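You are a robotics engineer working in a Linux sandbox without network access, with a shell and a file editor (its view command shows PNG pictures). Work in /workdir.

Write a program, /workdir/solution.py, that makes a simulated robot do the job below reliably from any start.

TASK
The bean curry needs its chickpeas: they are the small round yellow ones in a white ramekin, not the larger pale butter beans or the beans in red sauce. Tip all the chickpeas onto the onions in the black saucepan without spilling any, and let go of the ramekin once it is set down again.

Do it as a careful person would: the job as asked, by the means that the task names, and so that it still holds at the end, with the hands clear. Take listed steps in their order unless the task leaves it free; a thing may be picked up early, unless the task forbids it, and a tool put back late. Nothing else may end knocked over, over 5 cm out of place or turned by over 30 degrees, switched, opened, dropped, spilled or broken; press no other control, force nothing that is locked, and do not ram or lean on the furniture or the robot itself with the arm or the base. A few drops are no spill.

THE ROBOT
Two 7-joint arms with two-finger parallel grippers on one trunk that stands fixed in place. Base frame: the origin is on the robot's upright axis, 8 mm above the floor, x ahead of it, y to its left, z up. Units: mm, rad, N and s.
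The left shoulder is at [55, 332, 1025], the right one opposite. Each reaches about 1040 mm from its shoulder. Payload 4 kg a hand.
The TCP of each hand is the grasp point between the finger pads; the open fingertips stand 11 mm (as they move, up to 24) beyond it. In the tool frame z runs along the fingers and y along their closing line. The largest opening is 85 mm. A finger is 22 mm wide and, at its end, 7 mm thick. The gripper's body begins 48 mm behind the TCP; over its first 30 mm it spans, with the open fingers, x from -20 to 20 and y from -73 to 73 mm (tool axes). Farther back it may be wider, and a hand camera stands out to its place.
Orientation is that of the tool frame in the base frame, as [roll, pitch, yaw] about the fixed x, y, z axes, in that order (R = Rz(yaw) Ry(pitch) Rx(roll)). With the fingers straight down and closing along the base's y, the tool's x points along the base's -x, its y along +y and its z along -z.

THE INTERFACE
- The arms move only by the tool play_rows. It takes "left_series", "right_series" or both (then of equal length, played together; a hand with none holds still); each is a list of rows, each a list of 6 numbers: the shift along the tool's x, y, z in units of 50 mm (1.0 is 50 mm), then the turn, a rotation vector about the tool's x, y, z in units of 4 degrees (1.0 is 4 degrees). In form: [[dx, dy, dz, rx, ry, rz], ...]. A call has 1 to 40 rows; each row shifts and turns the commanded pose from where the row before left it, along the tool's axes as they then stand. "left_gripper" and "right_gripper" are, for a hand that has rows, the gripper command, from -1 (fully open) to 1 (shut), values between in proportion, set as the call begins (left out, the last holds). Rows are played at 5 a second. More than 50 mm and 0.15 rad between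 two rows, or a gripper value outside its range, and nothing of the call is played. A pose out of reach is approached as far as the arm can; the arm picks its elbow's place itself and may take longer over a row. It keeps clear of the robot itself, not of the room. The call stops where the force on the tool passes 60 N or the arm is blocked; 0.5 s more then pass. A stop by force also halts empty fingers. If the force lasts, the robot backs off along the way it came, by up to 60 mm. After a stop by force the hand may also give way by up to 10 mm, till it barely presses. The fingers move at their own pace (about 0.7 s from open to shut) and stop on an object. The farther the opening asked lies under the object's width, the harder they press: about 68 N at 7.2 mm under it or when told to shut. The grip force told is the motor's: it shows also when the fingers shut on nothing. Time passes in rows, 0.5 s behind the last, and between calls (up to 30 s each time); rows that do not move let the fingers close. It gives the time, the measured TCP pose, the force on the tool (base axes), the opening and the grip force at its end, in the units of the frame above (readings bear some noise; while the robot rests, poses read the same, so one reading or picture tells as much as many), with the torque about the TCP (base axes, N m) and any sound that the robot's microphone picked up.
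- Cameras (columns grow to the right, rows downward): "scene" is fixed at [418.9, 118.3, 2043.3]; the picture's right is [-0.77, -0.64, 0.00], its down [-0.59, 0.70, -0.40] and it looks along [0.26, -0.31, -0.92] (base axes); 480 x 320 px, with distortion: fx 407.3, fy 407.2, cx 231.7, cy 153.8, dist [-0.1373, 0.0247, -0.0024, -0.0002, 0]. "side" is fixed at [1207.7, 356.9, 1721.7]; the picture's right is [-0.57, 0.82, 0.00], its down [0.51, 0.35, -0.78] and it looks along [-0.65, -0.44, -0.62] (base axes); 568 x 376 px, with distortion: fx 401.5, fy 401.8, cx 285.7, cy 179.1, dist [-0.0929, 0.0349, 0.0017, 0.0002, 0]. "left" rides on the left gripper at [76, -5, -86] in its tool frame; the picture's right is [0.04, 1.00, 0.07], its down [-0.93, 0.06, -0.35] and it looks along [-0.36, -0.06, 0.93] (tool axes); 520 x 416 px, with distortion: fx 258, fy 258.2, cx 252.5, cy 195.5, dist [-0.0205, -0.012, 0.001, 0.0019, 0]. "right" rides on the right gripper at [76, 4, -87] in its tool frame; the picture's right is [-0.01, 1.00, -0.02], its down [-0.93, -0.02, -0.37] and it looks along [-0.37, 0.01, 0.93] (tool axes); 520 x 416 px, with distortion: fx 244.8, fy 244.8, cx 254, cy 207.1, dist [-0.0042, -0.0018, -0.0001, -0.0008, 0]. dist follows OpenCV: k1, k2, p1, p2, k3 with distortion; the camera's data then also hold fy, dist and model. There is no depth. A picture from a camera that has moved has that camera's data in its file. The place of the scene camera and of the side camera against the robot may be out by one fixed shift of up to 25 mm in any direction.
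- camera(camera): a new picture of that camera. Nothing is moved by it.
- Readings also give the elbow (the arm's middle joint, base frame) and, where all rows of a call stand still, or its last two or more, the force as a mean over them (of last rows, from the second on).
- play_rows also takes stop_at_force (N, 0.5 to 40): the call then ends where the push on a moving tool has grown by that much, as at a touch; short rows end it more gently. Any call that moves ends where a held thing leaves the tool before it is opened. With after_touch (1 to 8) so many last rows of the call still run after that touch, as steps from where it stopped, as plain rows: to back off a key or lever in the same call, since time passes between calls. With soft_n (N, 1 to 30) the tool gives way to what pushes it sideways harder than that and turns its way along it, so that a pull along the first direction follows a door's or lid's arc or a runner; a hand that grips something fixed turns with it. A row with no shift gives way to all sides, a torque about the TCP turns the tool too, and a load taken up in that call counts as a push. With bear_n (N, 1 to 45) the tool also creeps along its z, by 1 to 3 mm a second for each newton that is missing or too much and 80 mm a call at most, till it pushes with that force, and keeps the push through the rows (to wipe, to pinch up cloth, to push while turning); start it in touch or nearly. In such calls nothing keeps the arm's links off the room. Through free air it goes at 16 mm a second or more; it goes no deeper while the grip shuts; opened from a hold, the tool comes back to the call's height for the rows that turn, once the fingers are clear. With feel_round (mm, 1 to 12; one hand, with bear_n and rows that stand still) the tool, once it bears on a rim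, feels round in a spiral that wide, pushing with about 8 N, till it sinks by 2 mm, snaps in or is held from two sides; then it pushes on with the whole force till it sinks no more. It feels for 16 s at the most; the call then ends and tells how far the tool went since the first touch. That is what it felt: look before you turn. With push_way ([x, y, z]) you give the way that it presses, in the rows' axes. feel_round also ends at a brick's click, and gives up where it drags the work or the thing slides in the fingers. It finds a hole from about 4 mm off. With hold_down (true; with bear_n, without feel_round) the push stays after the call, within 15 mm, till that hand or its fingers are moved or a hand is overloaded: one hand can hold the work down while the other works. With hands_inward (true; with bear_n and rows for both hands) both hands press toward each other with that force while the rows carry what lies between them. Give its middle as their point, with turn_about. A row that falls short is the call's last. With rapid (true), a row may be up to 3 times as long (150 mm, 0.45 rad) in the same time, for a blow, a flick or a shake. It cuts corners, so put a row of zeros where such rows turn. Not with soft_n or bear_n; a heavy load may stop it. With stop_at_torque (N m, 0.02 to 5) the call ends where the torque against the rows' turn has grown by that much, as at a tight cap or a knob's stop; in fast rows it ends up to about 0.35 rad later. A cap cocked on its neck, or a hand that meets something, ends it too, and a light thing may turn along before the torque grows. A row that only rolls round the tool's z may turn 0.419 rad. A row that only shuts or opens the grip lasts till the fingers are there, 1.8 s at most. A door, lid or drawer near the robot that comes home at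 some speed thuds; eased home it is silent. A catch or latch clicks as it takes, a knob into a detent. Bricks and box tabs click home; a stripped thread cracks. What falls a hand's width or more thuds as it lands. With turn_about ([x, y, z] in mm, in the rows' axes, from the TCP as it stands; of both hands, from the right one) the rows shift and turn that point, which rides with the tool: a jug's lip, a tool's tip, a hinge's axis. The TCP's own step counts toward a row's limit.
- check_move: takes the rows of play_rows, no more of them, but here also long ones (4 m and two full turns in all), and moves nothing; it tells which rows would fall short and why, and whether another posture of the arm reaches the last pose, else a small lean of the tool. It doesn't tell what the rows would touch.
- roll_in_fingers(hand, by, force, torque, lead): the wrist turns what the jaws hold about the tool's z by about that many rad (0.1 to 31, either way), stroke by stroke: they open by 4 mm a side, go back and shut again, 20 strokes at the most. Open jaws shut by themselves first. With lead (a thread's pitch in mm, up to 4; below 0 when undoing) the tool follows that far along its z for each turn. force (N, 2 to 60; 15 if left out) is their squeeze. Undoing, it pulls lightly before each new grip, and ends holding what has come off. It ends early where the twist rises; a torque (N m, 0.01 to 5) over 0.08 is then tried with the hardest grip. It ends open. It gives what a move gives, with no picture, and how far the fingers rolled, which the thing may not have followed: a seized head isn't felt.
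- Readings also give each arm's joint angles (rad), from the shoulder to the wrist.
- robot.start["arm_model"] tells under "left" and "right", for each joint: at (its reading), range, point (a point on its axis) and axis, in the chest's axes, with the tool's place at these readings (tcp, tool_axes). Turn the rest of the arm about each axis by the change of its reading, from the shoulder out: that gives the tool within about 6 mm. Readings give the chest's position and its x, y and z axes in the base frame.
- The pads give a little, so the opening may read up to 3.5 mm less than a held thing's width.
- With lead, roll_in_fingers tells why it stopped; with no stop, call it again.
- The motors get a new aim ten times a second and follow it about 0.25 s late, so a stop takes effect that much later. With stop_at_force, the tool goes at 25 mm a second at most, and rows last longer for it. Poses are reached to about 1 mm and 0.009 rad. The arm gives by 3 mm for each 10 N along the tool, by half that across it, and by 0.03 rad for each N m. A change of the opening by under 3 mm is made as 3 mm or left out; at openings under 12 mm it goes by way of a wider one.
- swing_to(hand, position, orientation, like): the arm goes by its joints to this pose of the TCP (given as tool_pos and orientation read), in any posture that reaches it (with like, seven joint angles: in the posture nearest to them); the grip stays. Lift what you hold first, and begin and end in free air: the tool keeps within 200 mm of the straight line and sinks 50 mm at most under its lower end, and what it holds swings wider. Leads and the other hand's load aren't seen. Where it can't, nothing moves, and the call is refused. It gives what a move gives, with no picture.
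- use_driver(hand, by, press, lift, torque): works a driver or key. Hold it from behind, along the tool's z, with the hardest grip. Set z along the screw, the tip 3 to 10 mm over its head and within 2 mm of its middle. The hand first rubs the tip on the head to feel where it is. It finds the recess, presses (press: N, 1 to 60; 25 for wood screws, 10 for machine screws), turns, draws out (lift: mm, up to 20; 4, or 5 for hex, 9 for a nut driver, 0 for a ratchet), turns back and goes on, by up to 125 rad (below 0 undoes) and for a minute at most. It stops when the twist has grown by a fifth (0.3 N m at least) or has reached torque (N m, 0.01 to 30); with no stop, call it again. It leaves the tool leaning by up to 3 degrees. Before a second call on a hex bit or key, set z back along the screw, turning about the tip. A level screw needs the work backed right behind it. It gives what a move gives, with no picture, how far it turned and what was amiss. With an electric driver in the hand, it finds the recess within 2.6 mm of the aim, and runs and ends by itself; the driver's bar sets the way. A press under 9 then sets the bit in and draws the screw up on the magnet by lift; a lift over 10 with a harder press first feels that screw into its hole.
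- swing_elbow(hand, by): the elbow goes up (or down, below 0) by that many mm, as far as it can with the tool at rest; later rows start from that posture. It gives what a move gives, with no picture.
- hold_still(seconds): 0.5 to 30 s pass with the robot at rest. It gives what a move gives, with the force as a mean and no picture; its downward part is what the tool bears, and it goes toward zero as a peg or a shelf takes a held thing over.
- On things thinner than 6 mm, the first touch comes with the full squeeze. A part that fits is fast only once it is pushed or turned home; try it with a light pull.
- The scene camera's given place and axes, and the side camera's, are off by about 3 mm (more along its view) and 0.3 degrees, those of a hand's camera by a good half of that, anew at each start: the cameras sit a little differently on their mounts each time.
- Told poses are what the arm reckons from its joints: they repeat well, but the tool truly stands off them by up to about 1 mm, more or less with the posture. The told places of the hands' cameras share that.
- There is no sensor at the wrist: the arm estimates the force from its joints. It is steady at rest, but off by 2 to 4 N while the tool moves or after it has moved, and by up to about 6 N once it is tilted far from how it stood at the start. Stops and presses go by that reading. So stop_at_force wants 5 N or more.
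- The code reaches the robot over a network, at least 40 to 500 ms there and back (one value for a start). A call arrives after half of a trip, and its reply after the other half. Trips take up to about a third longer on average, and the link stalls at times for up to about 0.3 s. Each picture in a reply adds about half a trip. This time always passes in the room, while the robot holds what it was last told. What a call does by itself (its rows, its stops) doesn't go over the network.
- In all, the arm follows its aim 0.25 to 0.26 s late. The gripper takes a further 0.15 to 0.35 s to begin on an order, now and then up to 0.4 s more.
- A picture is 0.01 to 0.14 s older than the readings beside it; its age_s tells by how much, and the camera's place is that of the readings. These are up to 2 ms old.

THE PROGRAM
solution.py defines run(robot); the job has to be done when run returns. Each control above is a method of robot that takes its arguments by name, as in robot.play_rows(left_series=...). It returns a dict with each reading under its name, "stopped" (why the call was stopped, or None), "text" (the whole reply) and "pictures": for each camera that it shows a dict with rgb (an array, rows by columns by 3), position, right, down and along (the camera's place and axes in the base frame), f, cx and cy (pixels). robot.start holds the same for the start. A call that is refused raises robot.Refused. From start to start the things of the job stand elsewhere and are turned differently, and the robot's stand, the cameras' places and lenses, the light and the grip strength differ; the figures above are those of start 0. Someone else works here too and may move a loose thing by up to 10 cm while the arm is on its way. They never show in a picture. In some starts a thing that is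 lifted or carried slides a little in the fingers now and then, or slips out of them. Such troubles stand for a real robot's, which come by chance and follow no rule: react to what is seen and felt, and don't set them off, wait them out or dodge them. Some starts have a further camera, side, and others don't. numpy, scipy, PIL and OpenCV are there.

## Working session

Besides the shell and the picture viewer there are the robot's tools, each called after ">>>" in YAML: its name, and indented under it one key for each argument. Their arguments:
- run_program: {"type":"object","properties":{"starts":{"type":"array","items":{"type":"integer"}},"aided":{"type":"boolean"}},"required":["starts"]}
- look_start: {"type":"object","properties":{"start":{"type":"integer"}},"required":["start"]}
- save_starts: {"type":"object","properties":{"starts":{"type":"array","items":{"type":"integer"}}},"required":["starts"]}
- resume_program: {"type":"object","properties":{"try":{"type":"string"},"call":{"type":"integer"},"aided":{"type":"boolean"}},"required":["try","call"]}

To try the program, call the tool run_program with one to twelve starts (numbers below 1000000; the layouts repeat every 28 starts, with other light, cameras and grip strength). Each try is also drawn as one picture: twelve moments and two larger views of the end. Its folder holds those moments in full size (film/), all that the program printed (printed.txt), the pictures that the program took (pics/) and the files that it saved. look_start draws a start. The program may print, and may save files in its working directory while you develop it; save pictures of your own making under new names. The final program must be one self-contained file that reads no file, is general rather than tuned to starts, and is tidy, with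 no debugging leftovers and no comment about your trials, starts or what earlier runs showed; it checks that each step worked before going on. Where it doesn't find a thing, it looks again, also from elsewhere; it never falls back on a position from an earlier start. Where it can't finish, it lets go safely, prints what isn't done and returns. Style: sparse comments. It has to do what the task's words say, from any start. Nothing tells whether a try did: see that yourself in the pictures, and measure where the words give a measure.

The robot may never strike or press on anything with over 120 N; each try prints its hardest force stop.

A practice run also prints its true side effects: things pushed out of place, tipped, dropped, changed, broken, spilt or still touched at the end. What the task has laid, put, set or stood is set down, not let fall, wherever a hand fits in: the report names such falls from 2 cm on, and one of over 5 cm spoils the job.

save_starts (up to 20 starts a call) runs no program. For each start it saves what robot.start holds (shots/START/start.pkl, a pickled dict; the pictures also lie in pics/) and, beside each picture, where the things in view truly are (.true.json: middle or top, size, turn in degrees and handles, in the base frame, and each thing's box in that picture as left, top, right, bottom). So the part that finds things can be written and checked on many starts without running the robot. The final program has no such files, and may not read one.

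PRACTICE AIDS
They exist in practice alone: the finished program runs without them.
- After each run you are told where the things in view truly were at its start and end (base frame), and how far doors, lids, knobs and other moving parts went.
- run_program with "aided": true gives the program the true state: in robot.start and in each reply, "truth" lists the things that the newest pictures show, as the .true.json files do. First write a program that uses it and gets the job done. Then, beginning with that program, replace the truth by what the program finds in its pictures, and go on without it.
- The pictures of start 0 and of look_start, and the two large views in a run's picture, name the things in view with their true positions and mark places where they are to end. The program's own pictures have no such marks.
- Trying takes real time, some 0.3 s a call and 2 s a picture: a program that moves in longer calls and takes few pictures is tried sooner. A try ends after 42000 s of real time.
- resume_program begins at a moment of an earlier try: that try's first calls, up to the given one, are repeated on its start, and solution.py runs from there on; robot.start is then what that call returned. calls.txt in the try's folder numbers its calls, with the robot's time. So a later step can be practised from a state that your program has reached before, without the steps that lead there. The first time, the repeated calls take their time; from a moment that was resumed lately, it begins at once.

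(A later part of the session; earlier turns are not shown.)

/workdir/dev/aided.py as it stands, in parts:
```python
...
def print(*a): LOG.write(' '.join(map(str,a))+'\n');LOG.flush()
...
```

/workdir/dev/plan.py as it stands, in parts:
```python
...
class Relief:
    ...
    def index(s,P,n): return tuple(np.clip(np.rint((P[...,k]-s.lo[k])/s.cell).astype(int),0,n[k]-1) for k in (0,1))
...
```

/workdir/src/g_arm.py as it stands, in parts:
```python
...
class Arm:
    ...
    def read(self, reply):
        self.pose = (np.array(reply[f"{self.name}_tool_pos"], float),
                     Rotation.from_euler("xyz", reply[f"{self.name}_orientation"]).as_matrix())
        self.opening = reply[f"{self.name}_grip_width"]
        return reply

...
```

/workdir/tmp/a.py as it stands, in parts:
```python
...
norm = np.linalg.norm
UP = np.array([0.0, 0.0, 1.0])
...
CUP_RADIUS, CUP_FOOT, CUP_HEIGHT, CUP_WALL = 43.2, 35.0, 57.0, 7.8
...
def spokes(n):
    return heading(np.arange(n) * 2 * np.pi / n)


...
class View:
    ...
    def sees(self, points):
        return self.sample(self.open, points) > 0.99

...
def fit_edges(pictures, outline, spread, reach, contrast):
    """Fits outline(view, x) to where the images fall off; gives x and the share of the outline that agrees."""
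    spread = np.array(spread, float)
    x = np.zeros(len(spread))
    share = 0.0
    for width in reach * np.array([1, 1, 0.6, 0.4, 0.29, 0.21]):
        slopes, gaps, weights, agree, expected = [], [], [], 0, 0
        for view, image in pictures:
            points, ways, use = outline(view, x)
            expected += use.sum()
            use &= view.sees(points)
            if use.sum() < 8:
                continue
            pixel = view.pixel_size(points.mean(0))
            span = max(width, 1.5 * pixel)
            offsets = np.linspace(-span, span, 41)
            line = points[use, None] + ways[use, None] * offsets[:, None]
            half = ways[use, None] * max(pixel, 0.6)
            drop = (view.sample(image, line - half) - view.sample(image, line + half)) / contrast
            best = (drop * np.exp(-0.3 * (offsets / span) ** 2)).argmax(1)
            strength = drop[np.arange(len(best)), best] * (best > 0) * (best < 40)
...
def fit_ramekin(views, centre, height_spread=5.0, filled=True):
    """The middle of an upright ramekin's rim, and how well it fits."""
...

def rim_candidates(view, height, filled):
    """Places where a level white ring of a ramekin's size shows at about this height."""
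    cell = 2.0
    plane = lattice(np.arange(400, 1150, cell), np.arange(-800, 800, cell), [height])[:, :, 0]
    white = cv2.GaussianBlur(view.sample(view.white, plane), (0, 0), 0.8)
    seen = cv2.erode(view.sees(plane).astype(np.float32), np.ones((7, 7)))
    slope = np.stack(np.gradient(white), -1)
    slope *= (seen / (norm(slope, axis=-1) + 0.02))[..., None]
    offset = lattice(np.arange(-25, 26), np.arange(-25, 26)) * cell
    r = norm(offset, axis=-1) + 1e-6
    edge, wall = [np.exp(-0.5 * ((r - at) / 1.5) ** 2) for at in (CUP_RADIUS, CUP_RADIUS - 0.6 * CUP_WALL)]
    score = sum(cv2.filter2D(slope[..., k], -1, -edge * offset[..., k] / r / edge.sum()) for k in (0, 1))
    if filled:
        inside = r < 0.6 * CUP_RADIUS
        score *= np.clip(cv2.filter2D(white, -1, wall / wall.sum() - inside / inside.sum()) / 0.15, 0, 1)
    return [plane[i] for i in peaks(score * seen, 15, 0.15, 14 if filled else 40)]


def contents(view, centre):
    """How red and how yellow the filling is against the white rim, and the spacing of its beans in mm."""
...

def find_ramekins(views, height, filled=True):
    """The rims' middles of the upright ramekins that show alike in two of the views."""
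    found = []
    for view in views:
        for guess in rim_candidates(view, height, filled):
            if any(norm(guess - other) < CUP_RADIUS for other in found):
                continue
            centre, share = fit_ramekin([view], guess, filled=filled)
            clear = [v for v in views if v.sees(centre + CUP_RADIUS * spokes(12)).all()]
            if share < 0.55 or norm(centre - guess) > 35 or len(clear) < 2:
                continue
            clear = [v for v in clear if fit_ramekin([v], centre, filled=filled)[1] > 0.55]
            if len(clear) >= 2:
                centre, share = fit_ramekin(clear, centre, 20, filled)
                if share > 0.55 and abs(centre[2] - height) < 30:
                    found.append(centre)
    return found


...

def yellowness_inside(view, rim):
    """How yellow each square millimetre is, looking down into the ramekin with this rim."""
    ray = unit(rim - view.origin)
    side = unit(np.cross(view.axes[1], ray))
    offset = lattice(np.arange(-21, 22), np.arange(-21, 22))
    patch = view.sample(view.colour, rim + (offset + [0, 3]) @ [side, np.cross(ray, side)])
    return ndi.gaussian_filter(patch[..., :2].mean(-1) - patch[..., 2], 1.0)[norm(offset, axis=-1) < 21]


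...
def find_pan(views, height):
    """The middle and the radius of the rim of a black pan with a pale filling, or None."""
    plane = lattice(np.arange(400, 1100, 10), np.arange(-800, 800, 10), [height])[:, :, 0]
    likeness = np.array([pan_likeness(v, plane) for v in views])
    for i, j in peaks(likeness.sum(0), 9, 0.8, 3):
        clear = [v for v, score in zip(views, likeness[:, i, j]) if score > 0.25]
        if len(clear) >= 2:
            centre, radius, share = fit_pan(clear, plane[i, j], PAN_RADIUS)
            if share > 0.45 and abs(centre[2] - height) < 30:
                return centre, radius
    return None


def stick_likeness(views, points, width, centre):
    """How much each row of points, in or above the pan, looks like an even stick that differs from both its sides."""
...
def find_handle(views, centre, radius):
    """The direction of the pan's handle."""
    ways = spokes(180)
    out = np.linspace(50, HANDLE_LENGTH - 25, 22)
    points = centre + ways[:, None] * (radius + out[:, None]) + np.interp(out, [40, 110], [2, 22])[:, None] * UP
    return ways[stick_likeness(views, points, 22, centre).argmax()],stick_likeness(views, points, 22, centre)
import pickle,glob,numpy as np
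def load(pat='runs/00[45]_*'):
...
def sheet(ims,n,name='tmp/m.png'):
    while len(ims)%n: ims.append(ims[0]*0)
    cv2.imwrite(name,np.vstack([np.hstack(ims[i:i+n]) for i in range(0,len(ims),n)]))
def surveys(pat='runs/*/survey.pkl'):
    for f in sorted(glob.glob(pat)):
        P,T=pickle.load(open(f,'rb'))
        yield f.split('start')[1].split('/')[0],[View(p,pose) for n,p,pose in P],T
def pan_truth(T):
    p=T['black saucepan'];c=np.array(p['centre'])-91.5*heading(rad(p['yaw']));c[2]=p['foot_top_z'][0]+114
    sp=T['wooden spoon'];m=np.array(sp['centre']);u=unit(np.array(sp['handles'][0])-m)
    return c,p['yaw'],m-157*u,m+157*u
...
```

View /workdir/tmp/m.png

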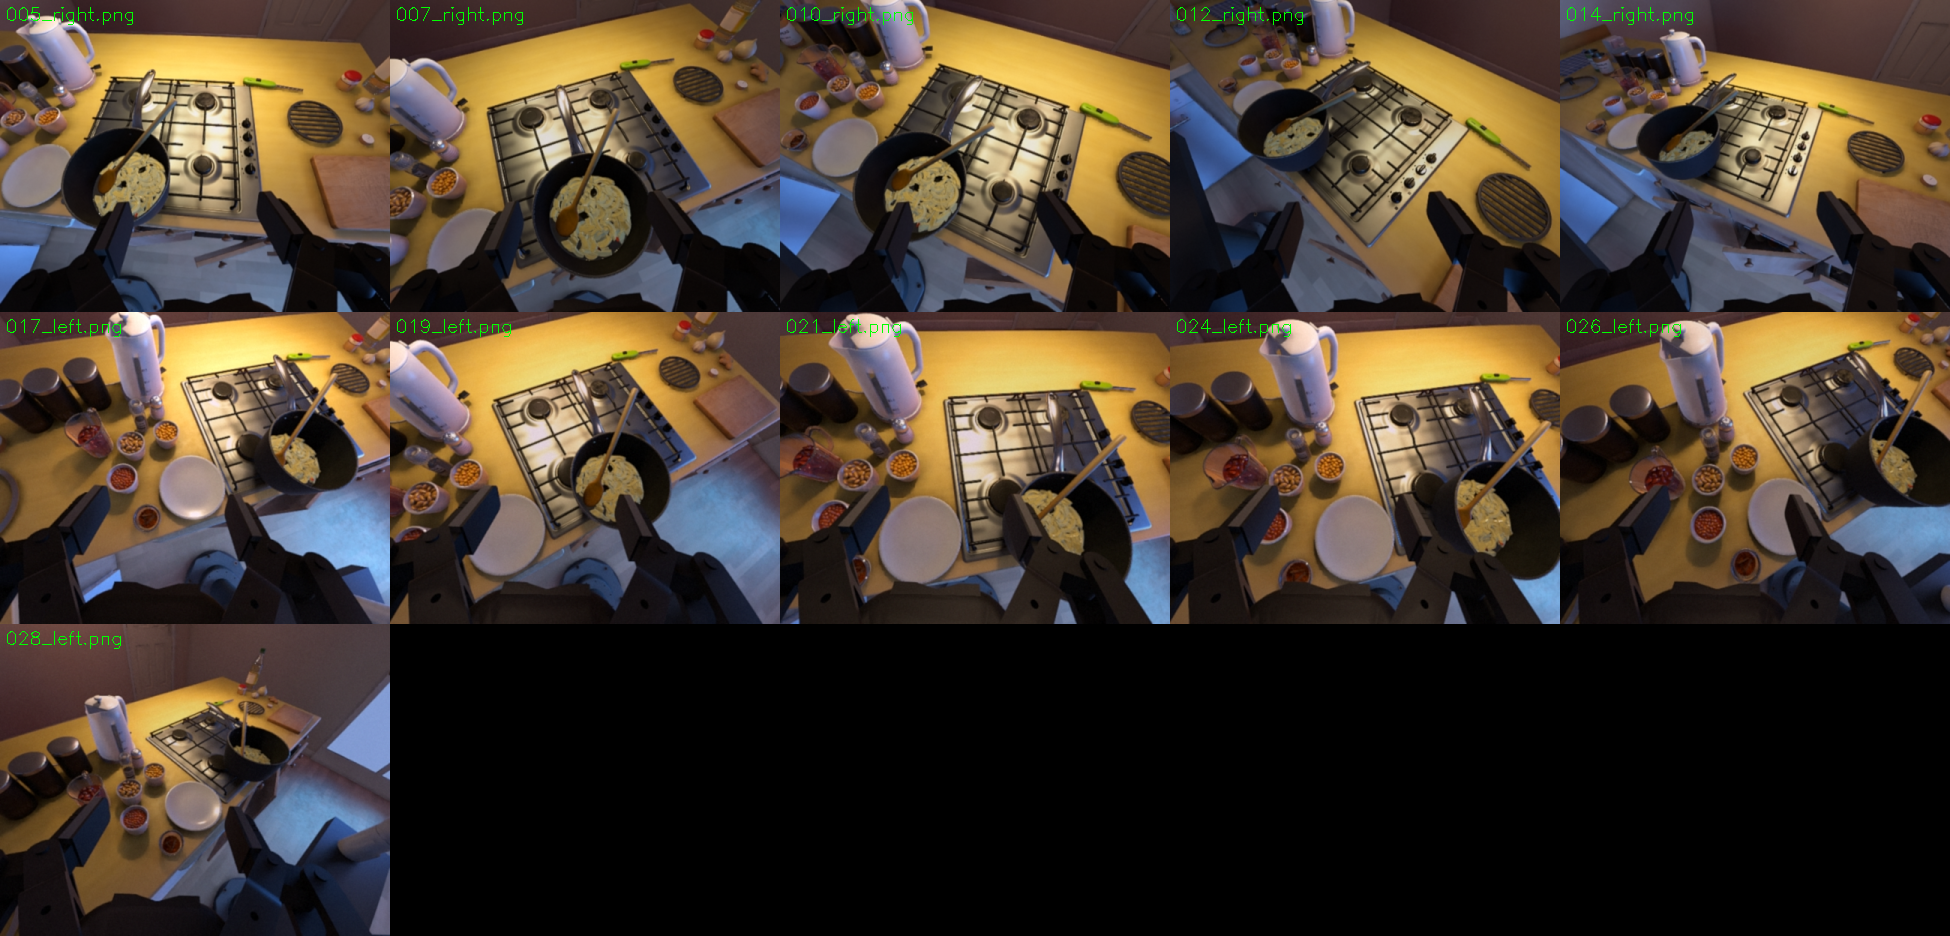

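```bash
cd /workdir && python - <<'E'
s=open('src/b_view.py').read()
s=s.replace('''            expected += use.sum()
            use &= view.sees(points)
''','''            use &= view.sees(points)
            expected += use.sum()
''')
open('src/b_view.py','w').write(s)
s=open('src/c_cup.py').read()
a=s.index('def find_ramekins');b=s.index('def yellowness_inside')
s=s[:a]+'''def closest_views(views, centre, most=4):
    """The nearest views that show all of a ramekin's rim."""
    clear = [v for v in views if v.sees(centre + CUP_RADIUS * spokes(12)).all()]
    return sorted(clear, key=lambda v: norm(v.origin - centre))[:most]


def find_ramekins(views, height):
    """The rims' middles of the filled, upright ramekins that show alike in most views."""
    found = []
    for view in views:
        for guess in rim_candidates(view, height):
            near = closest_views(views, guess)
            if view not in near or any(norm(guess - other) < CUP_RADIUS for other in found):
                continue
            centre, share = fit_ramekin([view], guess)
            if share < 0.55 or norm(centre - guess) > 35:
                continue
            alike = [v for v in near if fit_ramekin([v], centre)[1] > 0.55]
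            if len(alike) >= max(2, len(near) - 1):
                centre, share = fit_ramekin(alike, centre, 20)
                if share > 0.55 and abs(centre[2] - height) < 30:
                    found.append(centre)
    return found


def choose_chickpeas(views, ramekins):
    """The ramekin with the yellowest and finest filling, or None if none could be chickpeas."""
    ranked = []
    for centre in ramekins:
        red, yellow, grain = np.median([contents(v, centre) for v in closest_views(views, centre)], 0)
        if yellow > 0.15 and red < 0.85 * yellow and 6 < grain < 14:
            ranked.append((yellow - 0.5 * red - 0.06 * grain, centre))
    return max(ranked, key=lambda item: item[0])[1] if ranked else None


'''+s[b:]
s=s.replace('def rim_candidates(view, height, filled):','def rim_candidates(view, height):')
s=s.replace('''    if filled:
        inside = r < 0.6 * CUP_RADIUS
        score *= np''','''    inside = r < 0.6 * CUP_RADIUS
    score *= np''').replace('14 if filled else 40','14')
open('src/c_cup.py','w').write(s)
s=open('src/d_pan.py').read()
s=s.replace(",stick_likeness(views, points, 22, centre)\n","\n")
s=s.replace("np.arange(400, 1100, 10), np.arange(-800, 800, 10)","np.arange(400, 1100, 14), np.arange(-800, 800, 14)").replace("share > 0.45","share > 0.35")
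open('src/d_pan.py','w').write(s)
E
cat > src/e_room.py <<'E'


# ---------------------------------------------------------------- obstacles

def sweep_heights(view, others, worktop):
    """Points of the view whose height the other views make plain."""
    def blur(image):
        return cv2.blur(image, (7, 7))

    def detail(v):
        return (v.colour - cv2.GaussianBlur(v.colour, (0, 0), 3)) * v.open[..., None]

    def dot(a, b):
        return blur(cv2.transform(a * b, np.ones((1, 3))))

    def from_plane(v, z):
        return v.matrix @ v.axes @ np.column_stack([[1, 0, 0], [0, 1, 0], z * UP - v.origin])

    heights = worktop + np.arange(-8, 190, 4.0)
    own, details = detail(view), [detail(v) for v in others]
    power = dot(own, own) + 1e-3
    match = []
    for z in heights:
        warped = [cv2.warpPerspective(d, from_plane(view, z) @ np.linalg.inv(from_plane(v, z)), view.size)
                  for v, d in zip(others, details)]
        alike = np.array([dot(own, w) / np.sqrt(power * (dot(w, w) + 1e-3)) for w in warped])
        match.append((alike.sum(0) - alike.min(0)) / (len(others) - 1))
    best = np.argmax(match, 0)
    rival = np.where(np.abs(heights[:, None, None] - heights[best]) > 20, match, 0).max(0)
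    row, column = np.nonzero((np.max(match, 0) > np.maximum(0.65, rival + 0.15)) & (view.open > 0))
    rays = np.column_stack([column, row, np.ones(len(row))]) @ np.linalg.inv(view.matrix).T @ view.axes
    return view.origin + rays * ((heights[best[row, column]] - view.origin[2]) / rays[:, 2])[:, None]


def find_neighbours(views, cup):
    """Points on whatever stands round the ramekin."""
    near = closest_views(views, cup, 5)
    if len(near) < 3:
        return np.zeros((0, 3))
    clouds = [sweep_heights(v, [w for w in near if w is not v], cup[2] - CUP_HEIGHT) for v in near[:3]]
    points = np.vstack(clouds)
    apart = norm((points - cup)[:, :2], axis=1)
    points = points[(apart > CUP_RADIUS + 16) & (apart < 350) & (points[:, 2] > cup[2] - CUP_HEIGHT + 30)]
    confirmed = sum(cKDTree(cloud).query_ball_point(points, 6, return_length=True) >= 5 for cloud in clouds)
    return points[confirmed >= 2]
E
cat > dev/t_sv.py <<'E'
import time
np.set_printoptions(precision=1,suppress=True,linewidth=200)
ims=[]
for s,vs,T in surveys():
    t0=time.time()
    R=find_ramekins(vs,957);t1=time.time();C=choose_chickpeas(vs,R);o=[]
    for q in R:
        n=min(T,key=lambda n:norm(q-[0,0,28]-T[n]['centre']))
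        o+=[n[:3],(q-[0,0,27.7]-T[n]['centre']).round().astype(int),(np.median([contents(v,q) for v in closest_views(vs,q)],0)*[10,10,1])]
    cup=np.array(T['chickpea ramekin']['centre'])
    P=find_neighbours(vs,C);t2=time.time()
    print(s,norm(C-cup)<45,*o,np.diff([t0,t1,t2]))
    im=np.zeros((380,380,3),np.uint8);px=lambda p:(int(190-(p[1]-cup[1])*.7),int(150-(p[0]-cup[0])*.7))
    for p in P[P[:,2].argsort()]: cv2.circle(im,px(p),1,cv2.applyColorMap(np.uint8([[min(255,(p[2]-cup[2]+29)*1.4)]]),cv2.COLORMAP_JET)[0,0].tolist(),-1)
    for n,t in T.items():
        if any(k in n for k in('ramekin','salt','pepper','plate')): cv2.circle(im,px(t['centre']),int(t['size'][0]*.35),(255,255,255),1)
    cv2.circle(im,px(pan_truth(T)[0]),80,(255,255,255),1);cv2.putText(im,s,(5,20),0,.6,(255,255,255));ims.append(im)
sheet(ims,5)
E
cat src/[a-e]_*.py dev/data.py dev/t_sv.py > tmp/a.py && python tmp/a.py
```

```text
36 True but [3 1 7] [ 1.4  3.3 12.9] bak [ 2  8 -2] [ 2.7  1.6 23.6] chi [4 1 3] [ 1.4  5.3 10.5] [1.6 2.2]Traceback (most recent call last):
  File "/workdir/tmp/a.py", line 477, in <module>
    if any(k in n for k in('ramekin','salt','pepper','plate')): cv2.circle(im,px(t['centre']),int(t['size'][0]*.35),(255,255,255),1)
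                                                                                                  ~^^^^^^^^
KeyError: 'size'
```

View /workdir/tmp/m.png

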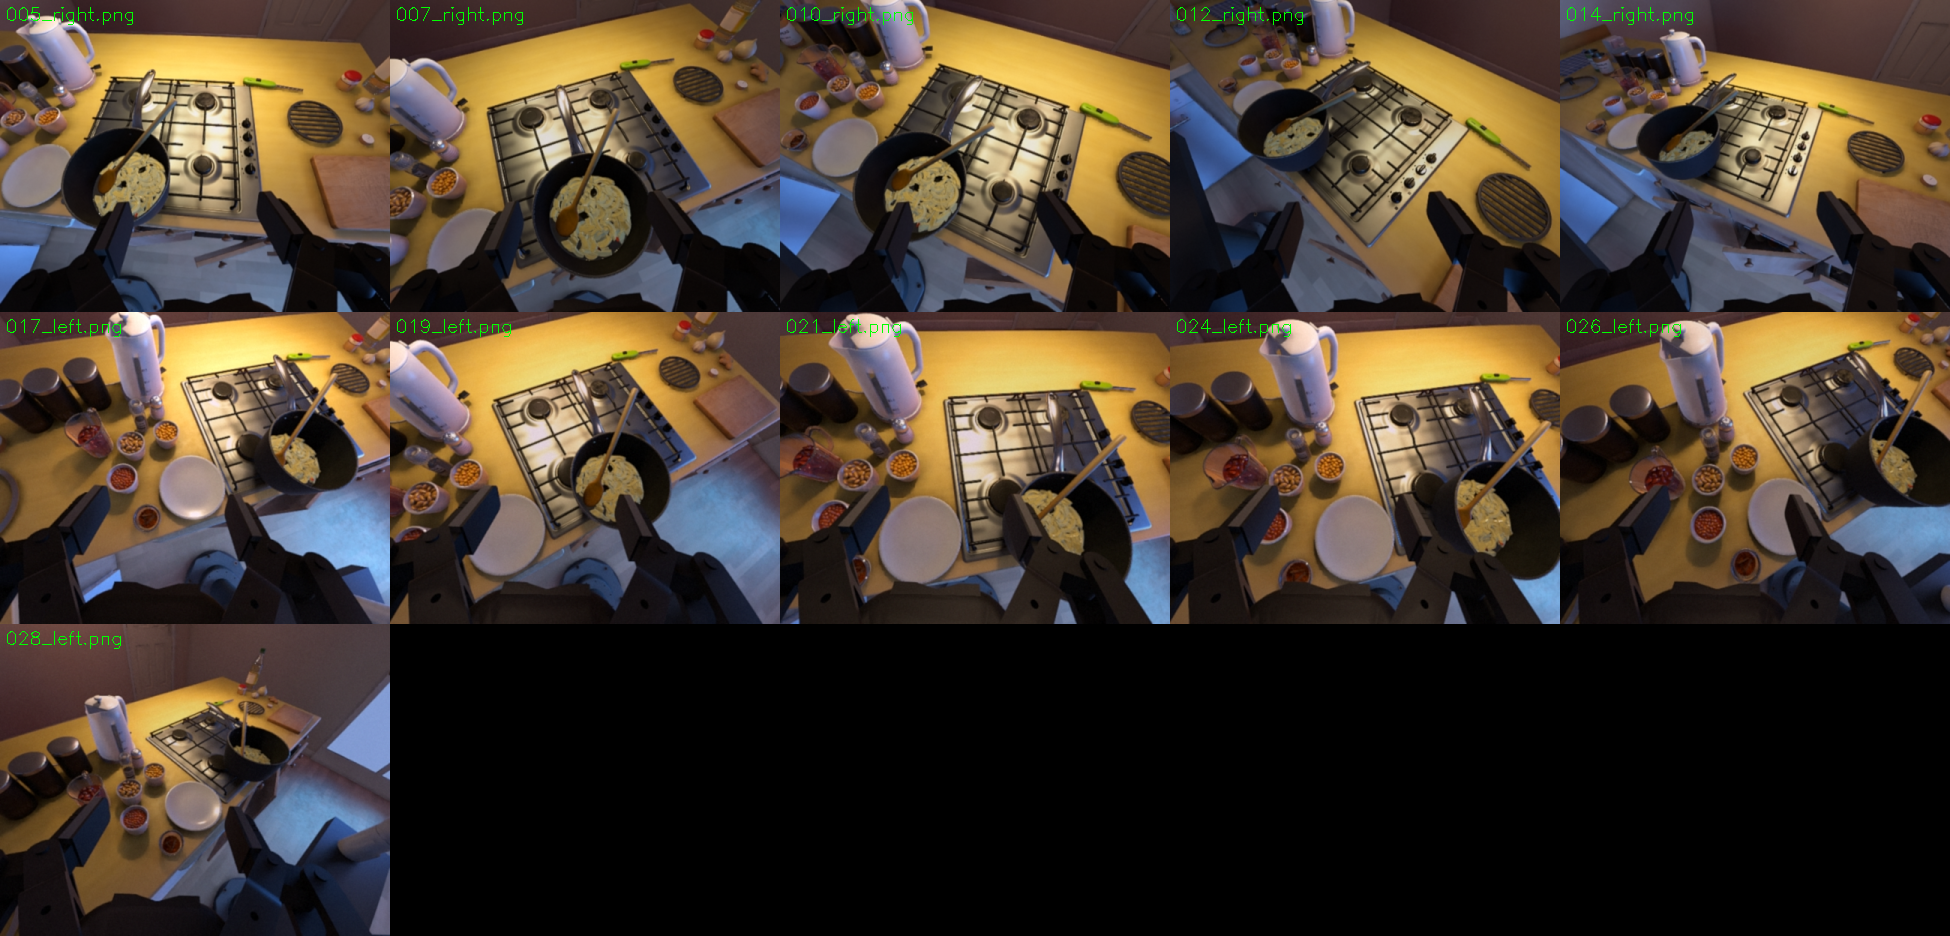

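```bash
cd /workdir && sed -i "s/if any(k in n for k in('ramekin','salt','pepper','plate')):/if 'size' in t and any(k in n for k in('ramekin','salt','pepper','plate')):/" dev/t_sv.py && cat src/[a-e]_*.py dev/data.py dev/t_sv.py > tmp/a.py && python tmp/a.py
```

```text
Still running in the background as job /tmp/bash_jobs.1000/230842eade1c (pid 2873).
```

```bash
cat /tmp/bash_jobs.1000/230842eade1c/stdout /tmp/bash_jobs.1000/230842eade1c/stderr; cat /tmp/bash_jobs.1000/230842eade1c/rc; top -bn1 | head -12
```

```text
top - 16:58:23 up  1:37,  0 users,  load average: 1.02, 0.95, 0.60
Tasks: 82 total, 2 running, 80 sleep, 0 d-sleep, 0 stopped, 0 zombie
%Cpu(s): 51.2 us,  0.0 sy,  0.0 ni, 46.3 id,  2.4 wa,  0.0 hi,  0.0 si,  0.0 st 
MiB Mem :   3984.7 total,   3453.0 free,    525.2 used,    227.8 buff/cache     
MiB Swap:      0.0 total,      0.0 free,      0.0 used.   3459.6 avail Mem 

  PID USER      PR  NI    VIRT    RES    SHR S  %CPU  %MEM     TIME+ COMMAND
 2877 agent     20   0  699488 245024  51792 R  99.3   6.0   9:54.37 python3.13
  444 root      20   0   28112  22496   5640 S   5.0   0.6   0:27.59 python3.13
    1 root      10 -10   65432  13224   9956 S   0.0   0.3   0:16.72 process_a+
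    2 root      20   0       0      0      0 S   0.0   0.0   0:00.00 kthreadd
    3 root      20   0       0      0      0 S   0.0   0.0   0:00.00 pool_work+
cat: /tmp/bash_jobs.1000/230842eade1c/rc: No such file or directory
```

```bash
cd /workdir && kill -- -$(cat /tmp/bash_jobs.1000/230842eade1c/pid); sleep 1; (echo "import faulthandler;faulthandler.dump_traceback_later(70,exit=True)"; cat tmp/a.py) > tmp/b.py; timeout 100 python -u tmp/b.py
```

```text
36 True but [3 1 7] [ 1.4  3.3 12.9] bak [ 2  8 -2] [ 2.7  1.6 23.6] chi [4 1 3] [ 1.4  5.3 10.5] [1.5 2.3]
39 True but [-1 -2  6] [ 2.3  4.3 12. ] bak [ 0 -3  5] [ 5.   2.6 10.7] chi [ 0 -2  6] [3.1 9.6 9.8] [1.3 2.1]Timeout (0:01:10)!
Thread 0x00007f17b22ca780 (most recent call first):
  File "/workdir/tmp/b.py", line 476 in <module>
```

```bash
cd /workdir && sed -n 476p tmp/b.py | cut -c1-100; python - <<'E'
s=open('dev/t_sv.py').read()
s=s.replace("cv2.applyColorMap(np.uint8([[min(255,(p[2]-cup[2]+29)*1.4)]]),cv2.COLORMAP_JET)[0,0].tolist()","LUT[int(min(255,max(0,p[2]-cup[2]+29)*1.4))]").replace("ims=[]","ims=[];LUT=cv2.applyColorMap(np.uint8([np.arange(256)]),cv2.COLORMAP_JET)[0].tolist()",1)
open('dev/t_sv.py','w').write(s)
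E
cat src/[a-e]_*.py dev/data.py dev/t_sv.py > tmp/a.py && timeout 200 python tmp/a.py
```

```text
    for p in P[P[:,2].argsort()]: cv2.circle(im,px(p),1,cv2.applyColorMap(np.uint8([[min(255,(p[2]-c
36 True but [3 1 7] [ 1.4  3.3 12.9] bak [ 2  8 -2] [ 2.7  1.6 23.6] chi [4 1 3] [ 1.4  5.3 10.5] [1.4 2. ]
39 True but [-1 -2  6] [ 2.3  4.3 12. ] bak [ 0 -3  5] [ 5.   2.6 10.7] chi [ 0 -2  6] [3.1 9.6 9.8] [1.2 2. ]
40 True bak [ 1 -1  5] [5.5 3.3 8.2] but [2 0 3] [ 2.3  5.3 12.9] chi [ 2 -1  4] [2.8 8.7 9.9] [1.4 2. ]
42 True bak [2 0 1] [4.4 3.  8.8] but [3 2 1] [ 1.3  2.7 13.1] chi [ 5  1 -1] [ 1.4  4.2 10.5] [1.5 2. ]
44 True fro [ 390 -375   14] [ 8.5  3.3 13.2] bak [0 0 5] [ 3.8  1.8 11.2] but [-1  2  3] [ 1.7  3.9 11.9] chi [0 2 3] [1.9 7.2 9.2] [1.5 2.1]
45 True bak [-2  0  2] [4.6 4.2 8.5] but [-2  1  4] [ 1.7  4.3 12.5] chi [-2  2  4] [2.  6.5 9.4] [1.2 2. ]
46 True bak [ 2 -1  1] [ 3.5  3.8 10.7] but [1 0 0] [ 1.4  4.4 12.7] chi [ 3  0 -2] [ 1.   6.7 10.3] [1.4 2. ]
48 True bak [ 5 -1  3] [4.2 2.7 8.7] but [ 7 -1 -1] [ 1.8  3.2 12.8] chi [ 6 -2  0] [2.2 5.1 9. ] [1.5 2.1]
51 True bak [ 0 -3  3] [4.9 2.7 8.5] but [ 4 -2 -2] [ 1.9  2.5 12.4] chi [ 4 -2 -2] [2.1 3.  9.6] [1.5 2.3]
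52 True bak [1 2 9] [4.2 3.4 9.3] chi [3 2 5] [ 1.5  5.3 10.1] but [2 2 5] [ 1.5  3.8 13.1] [1.5 2.4]
```

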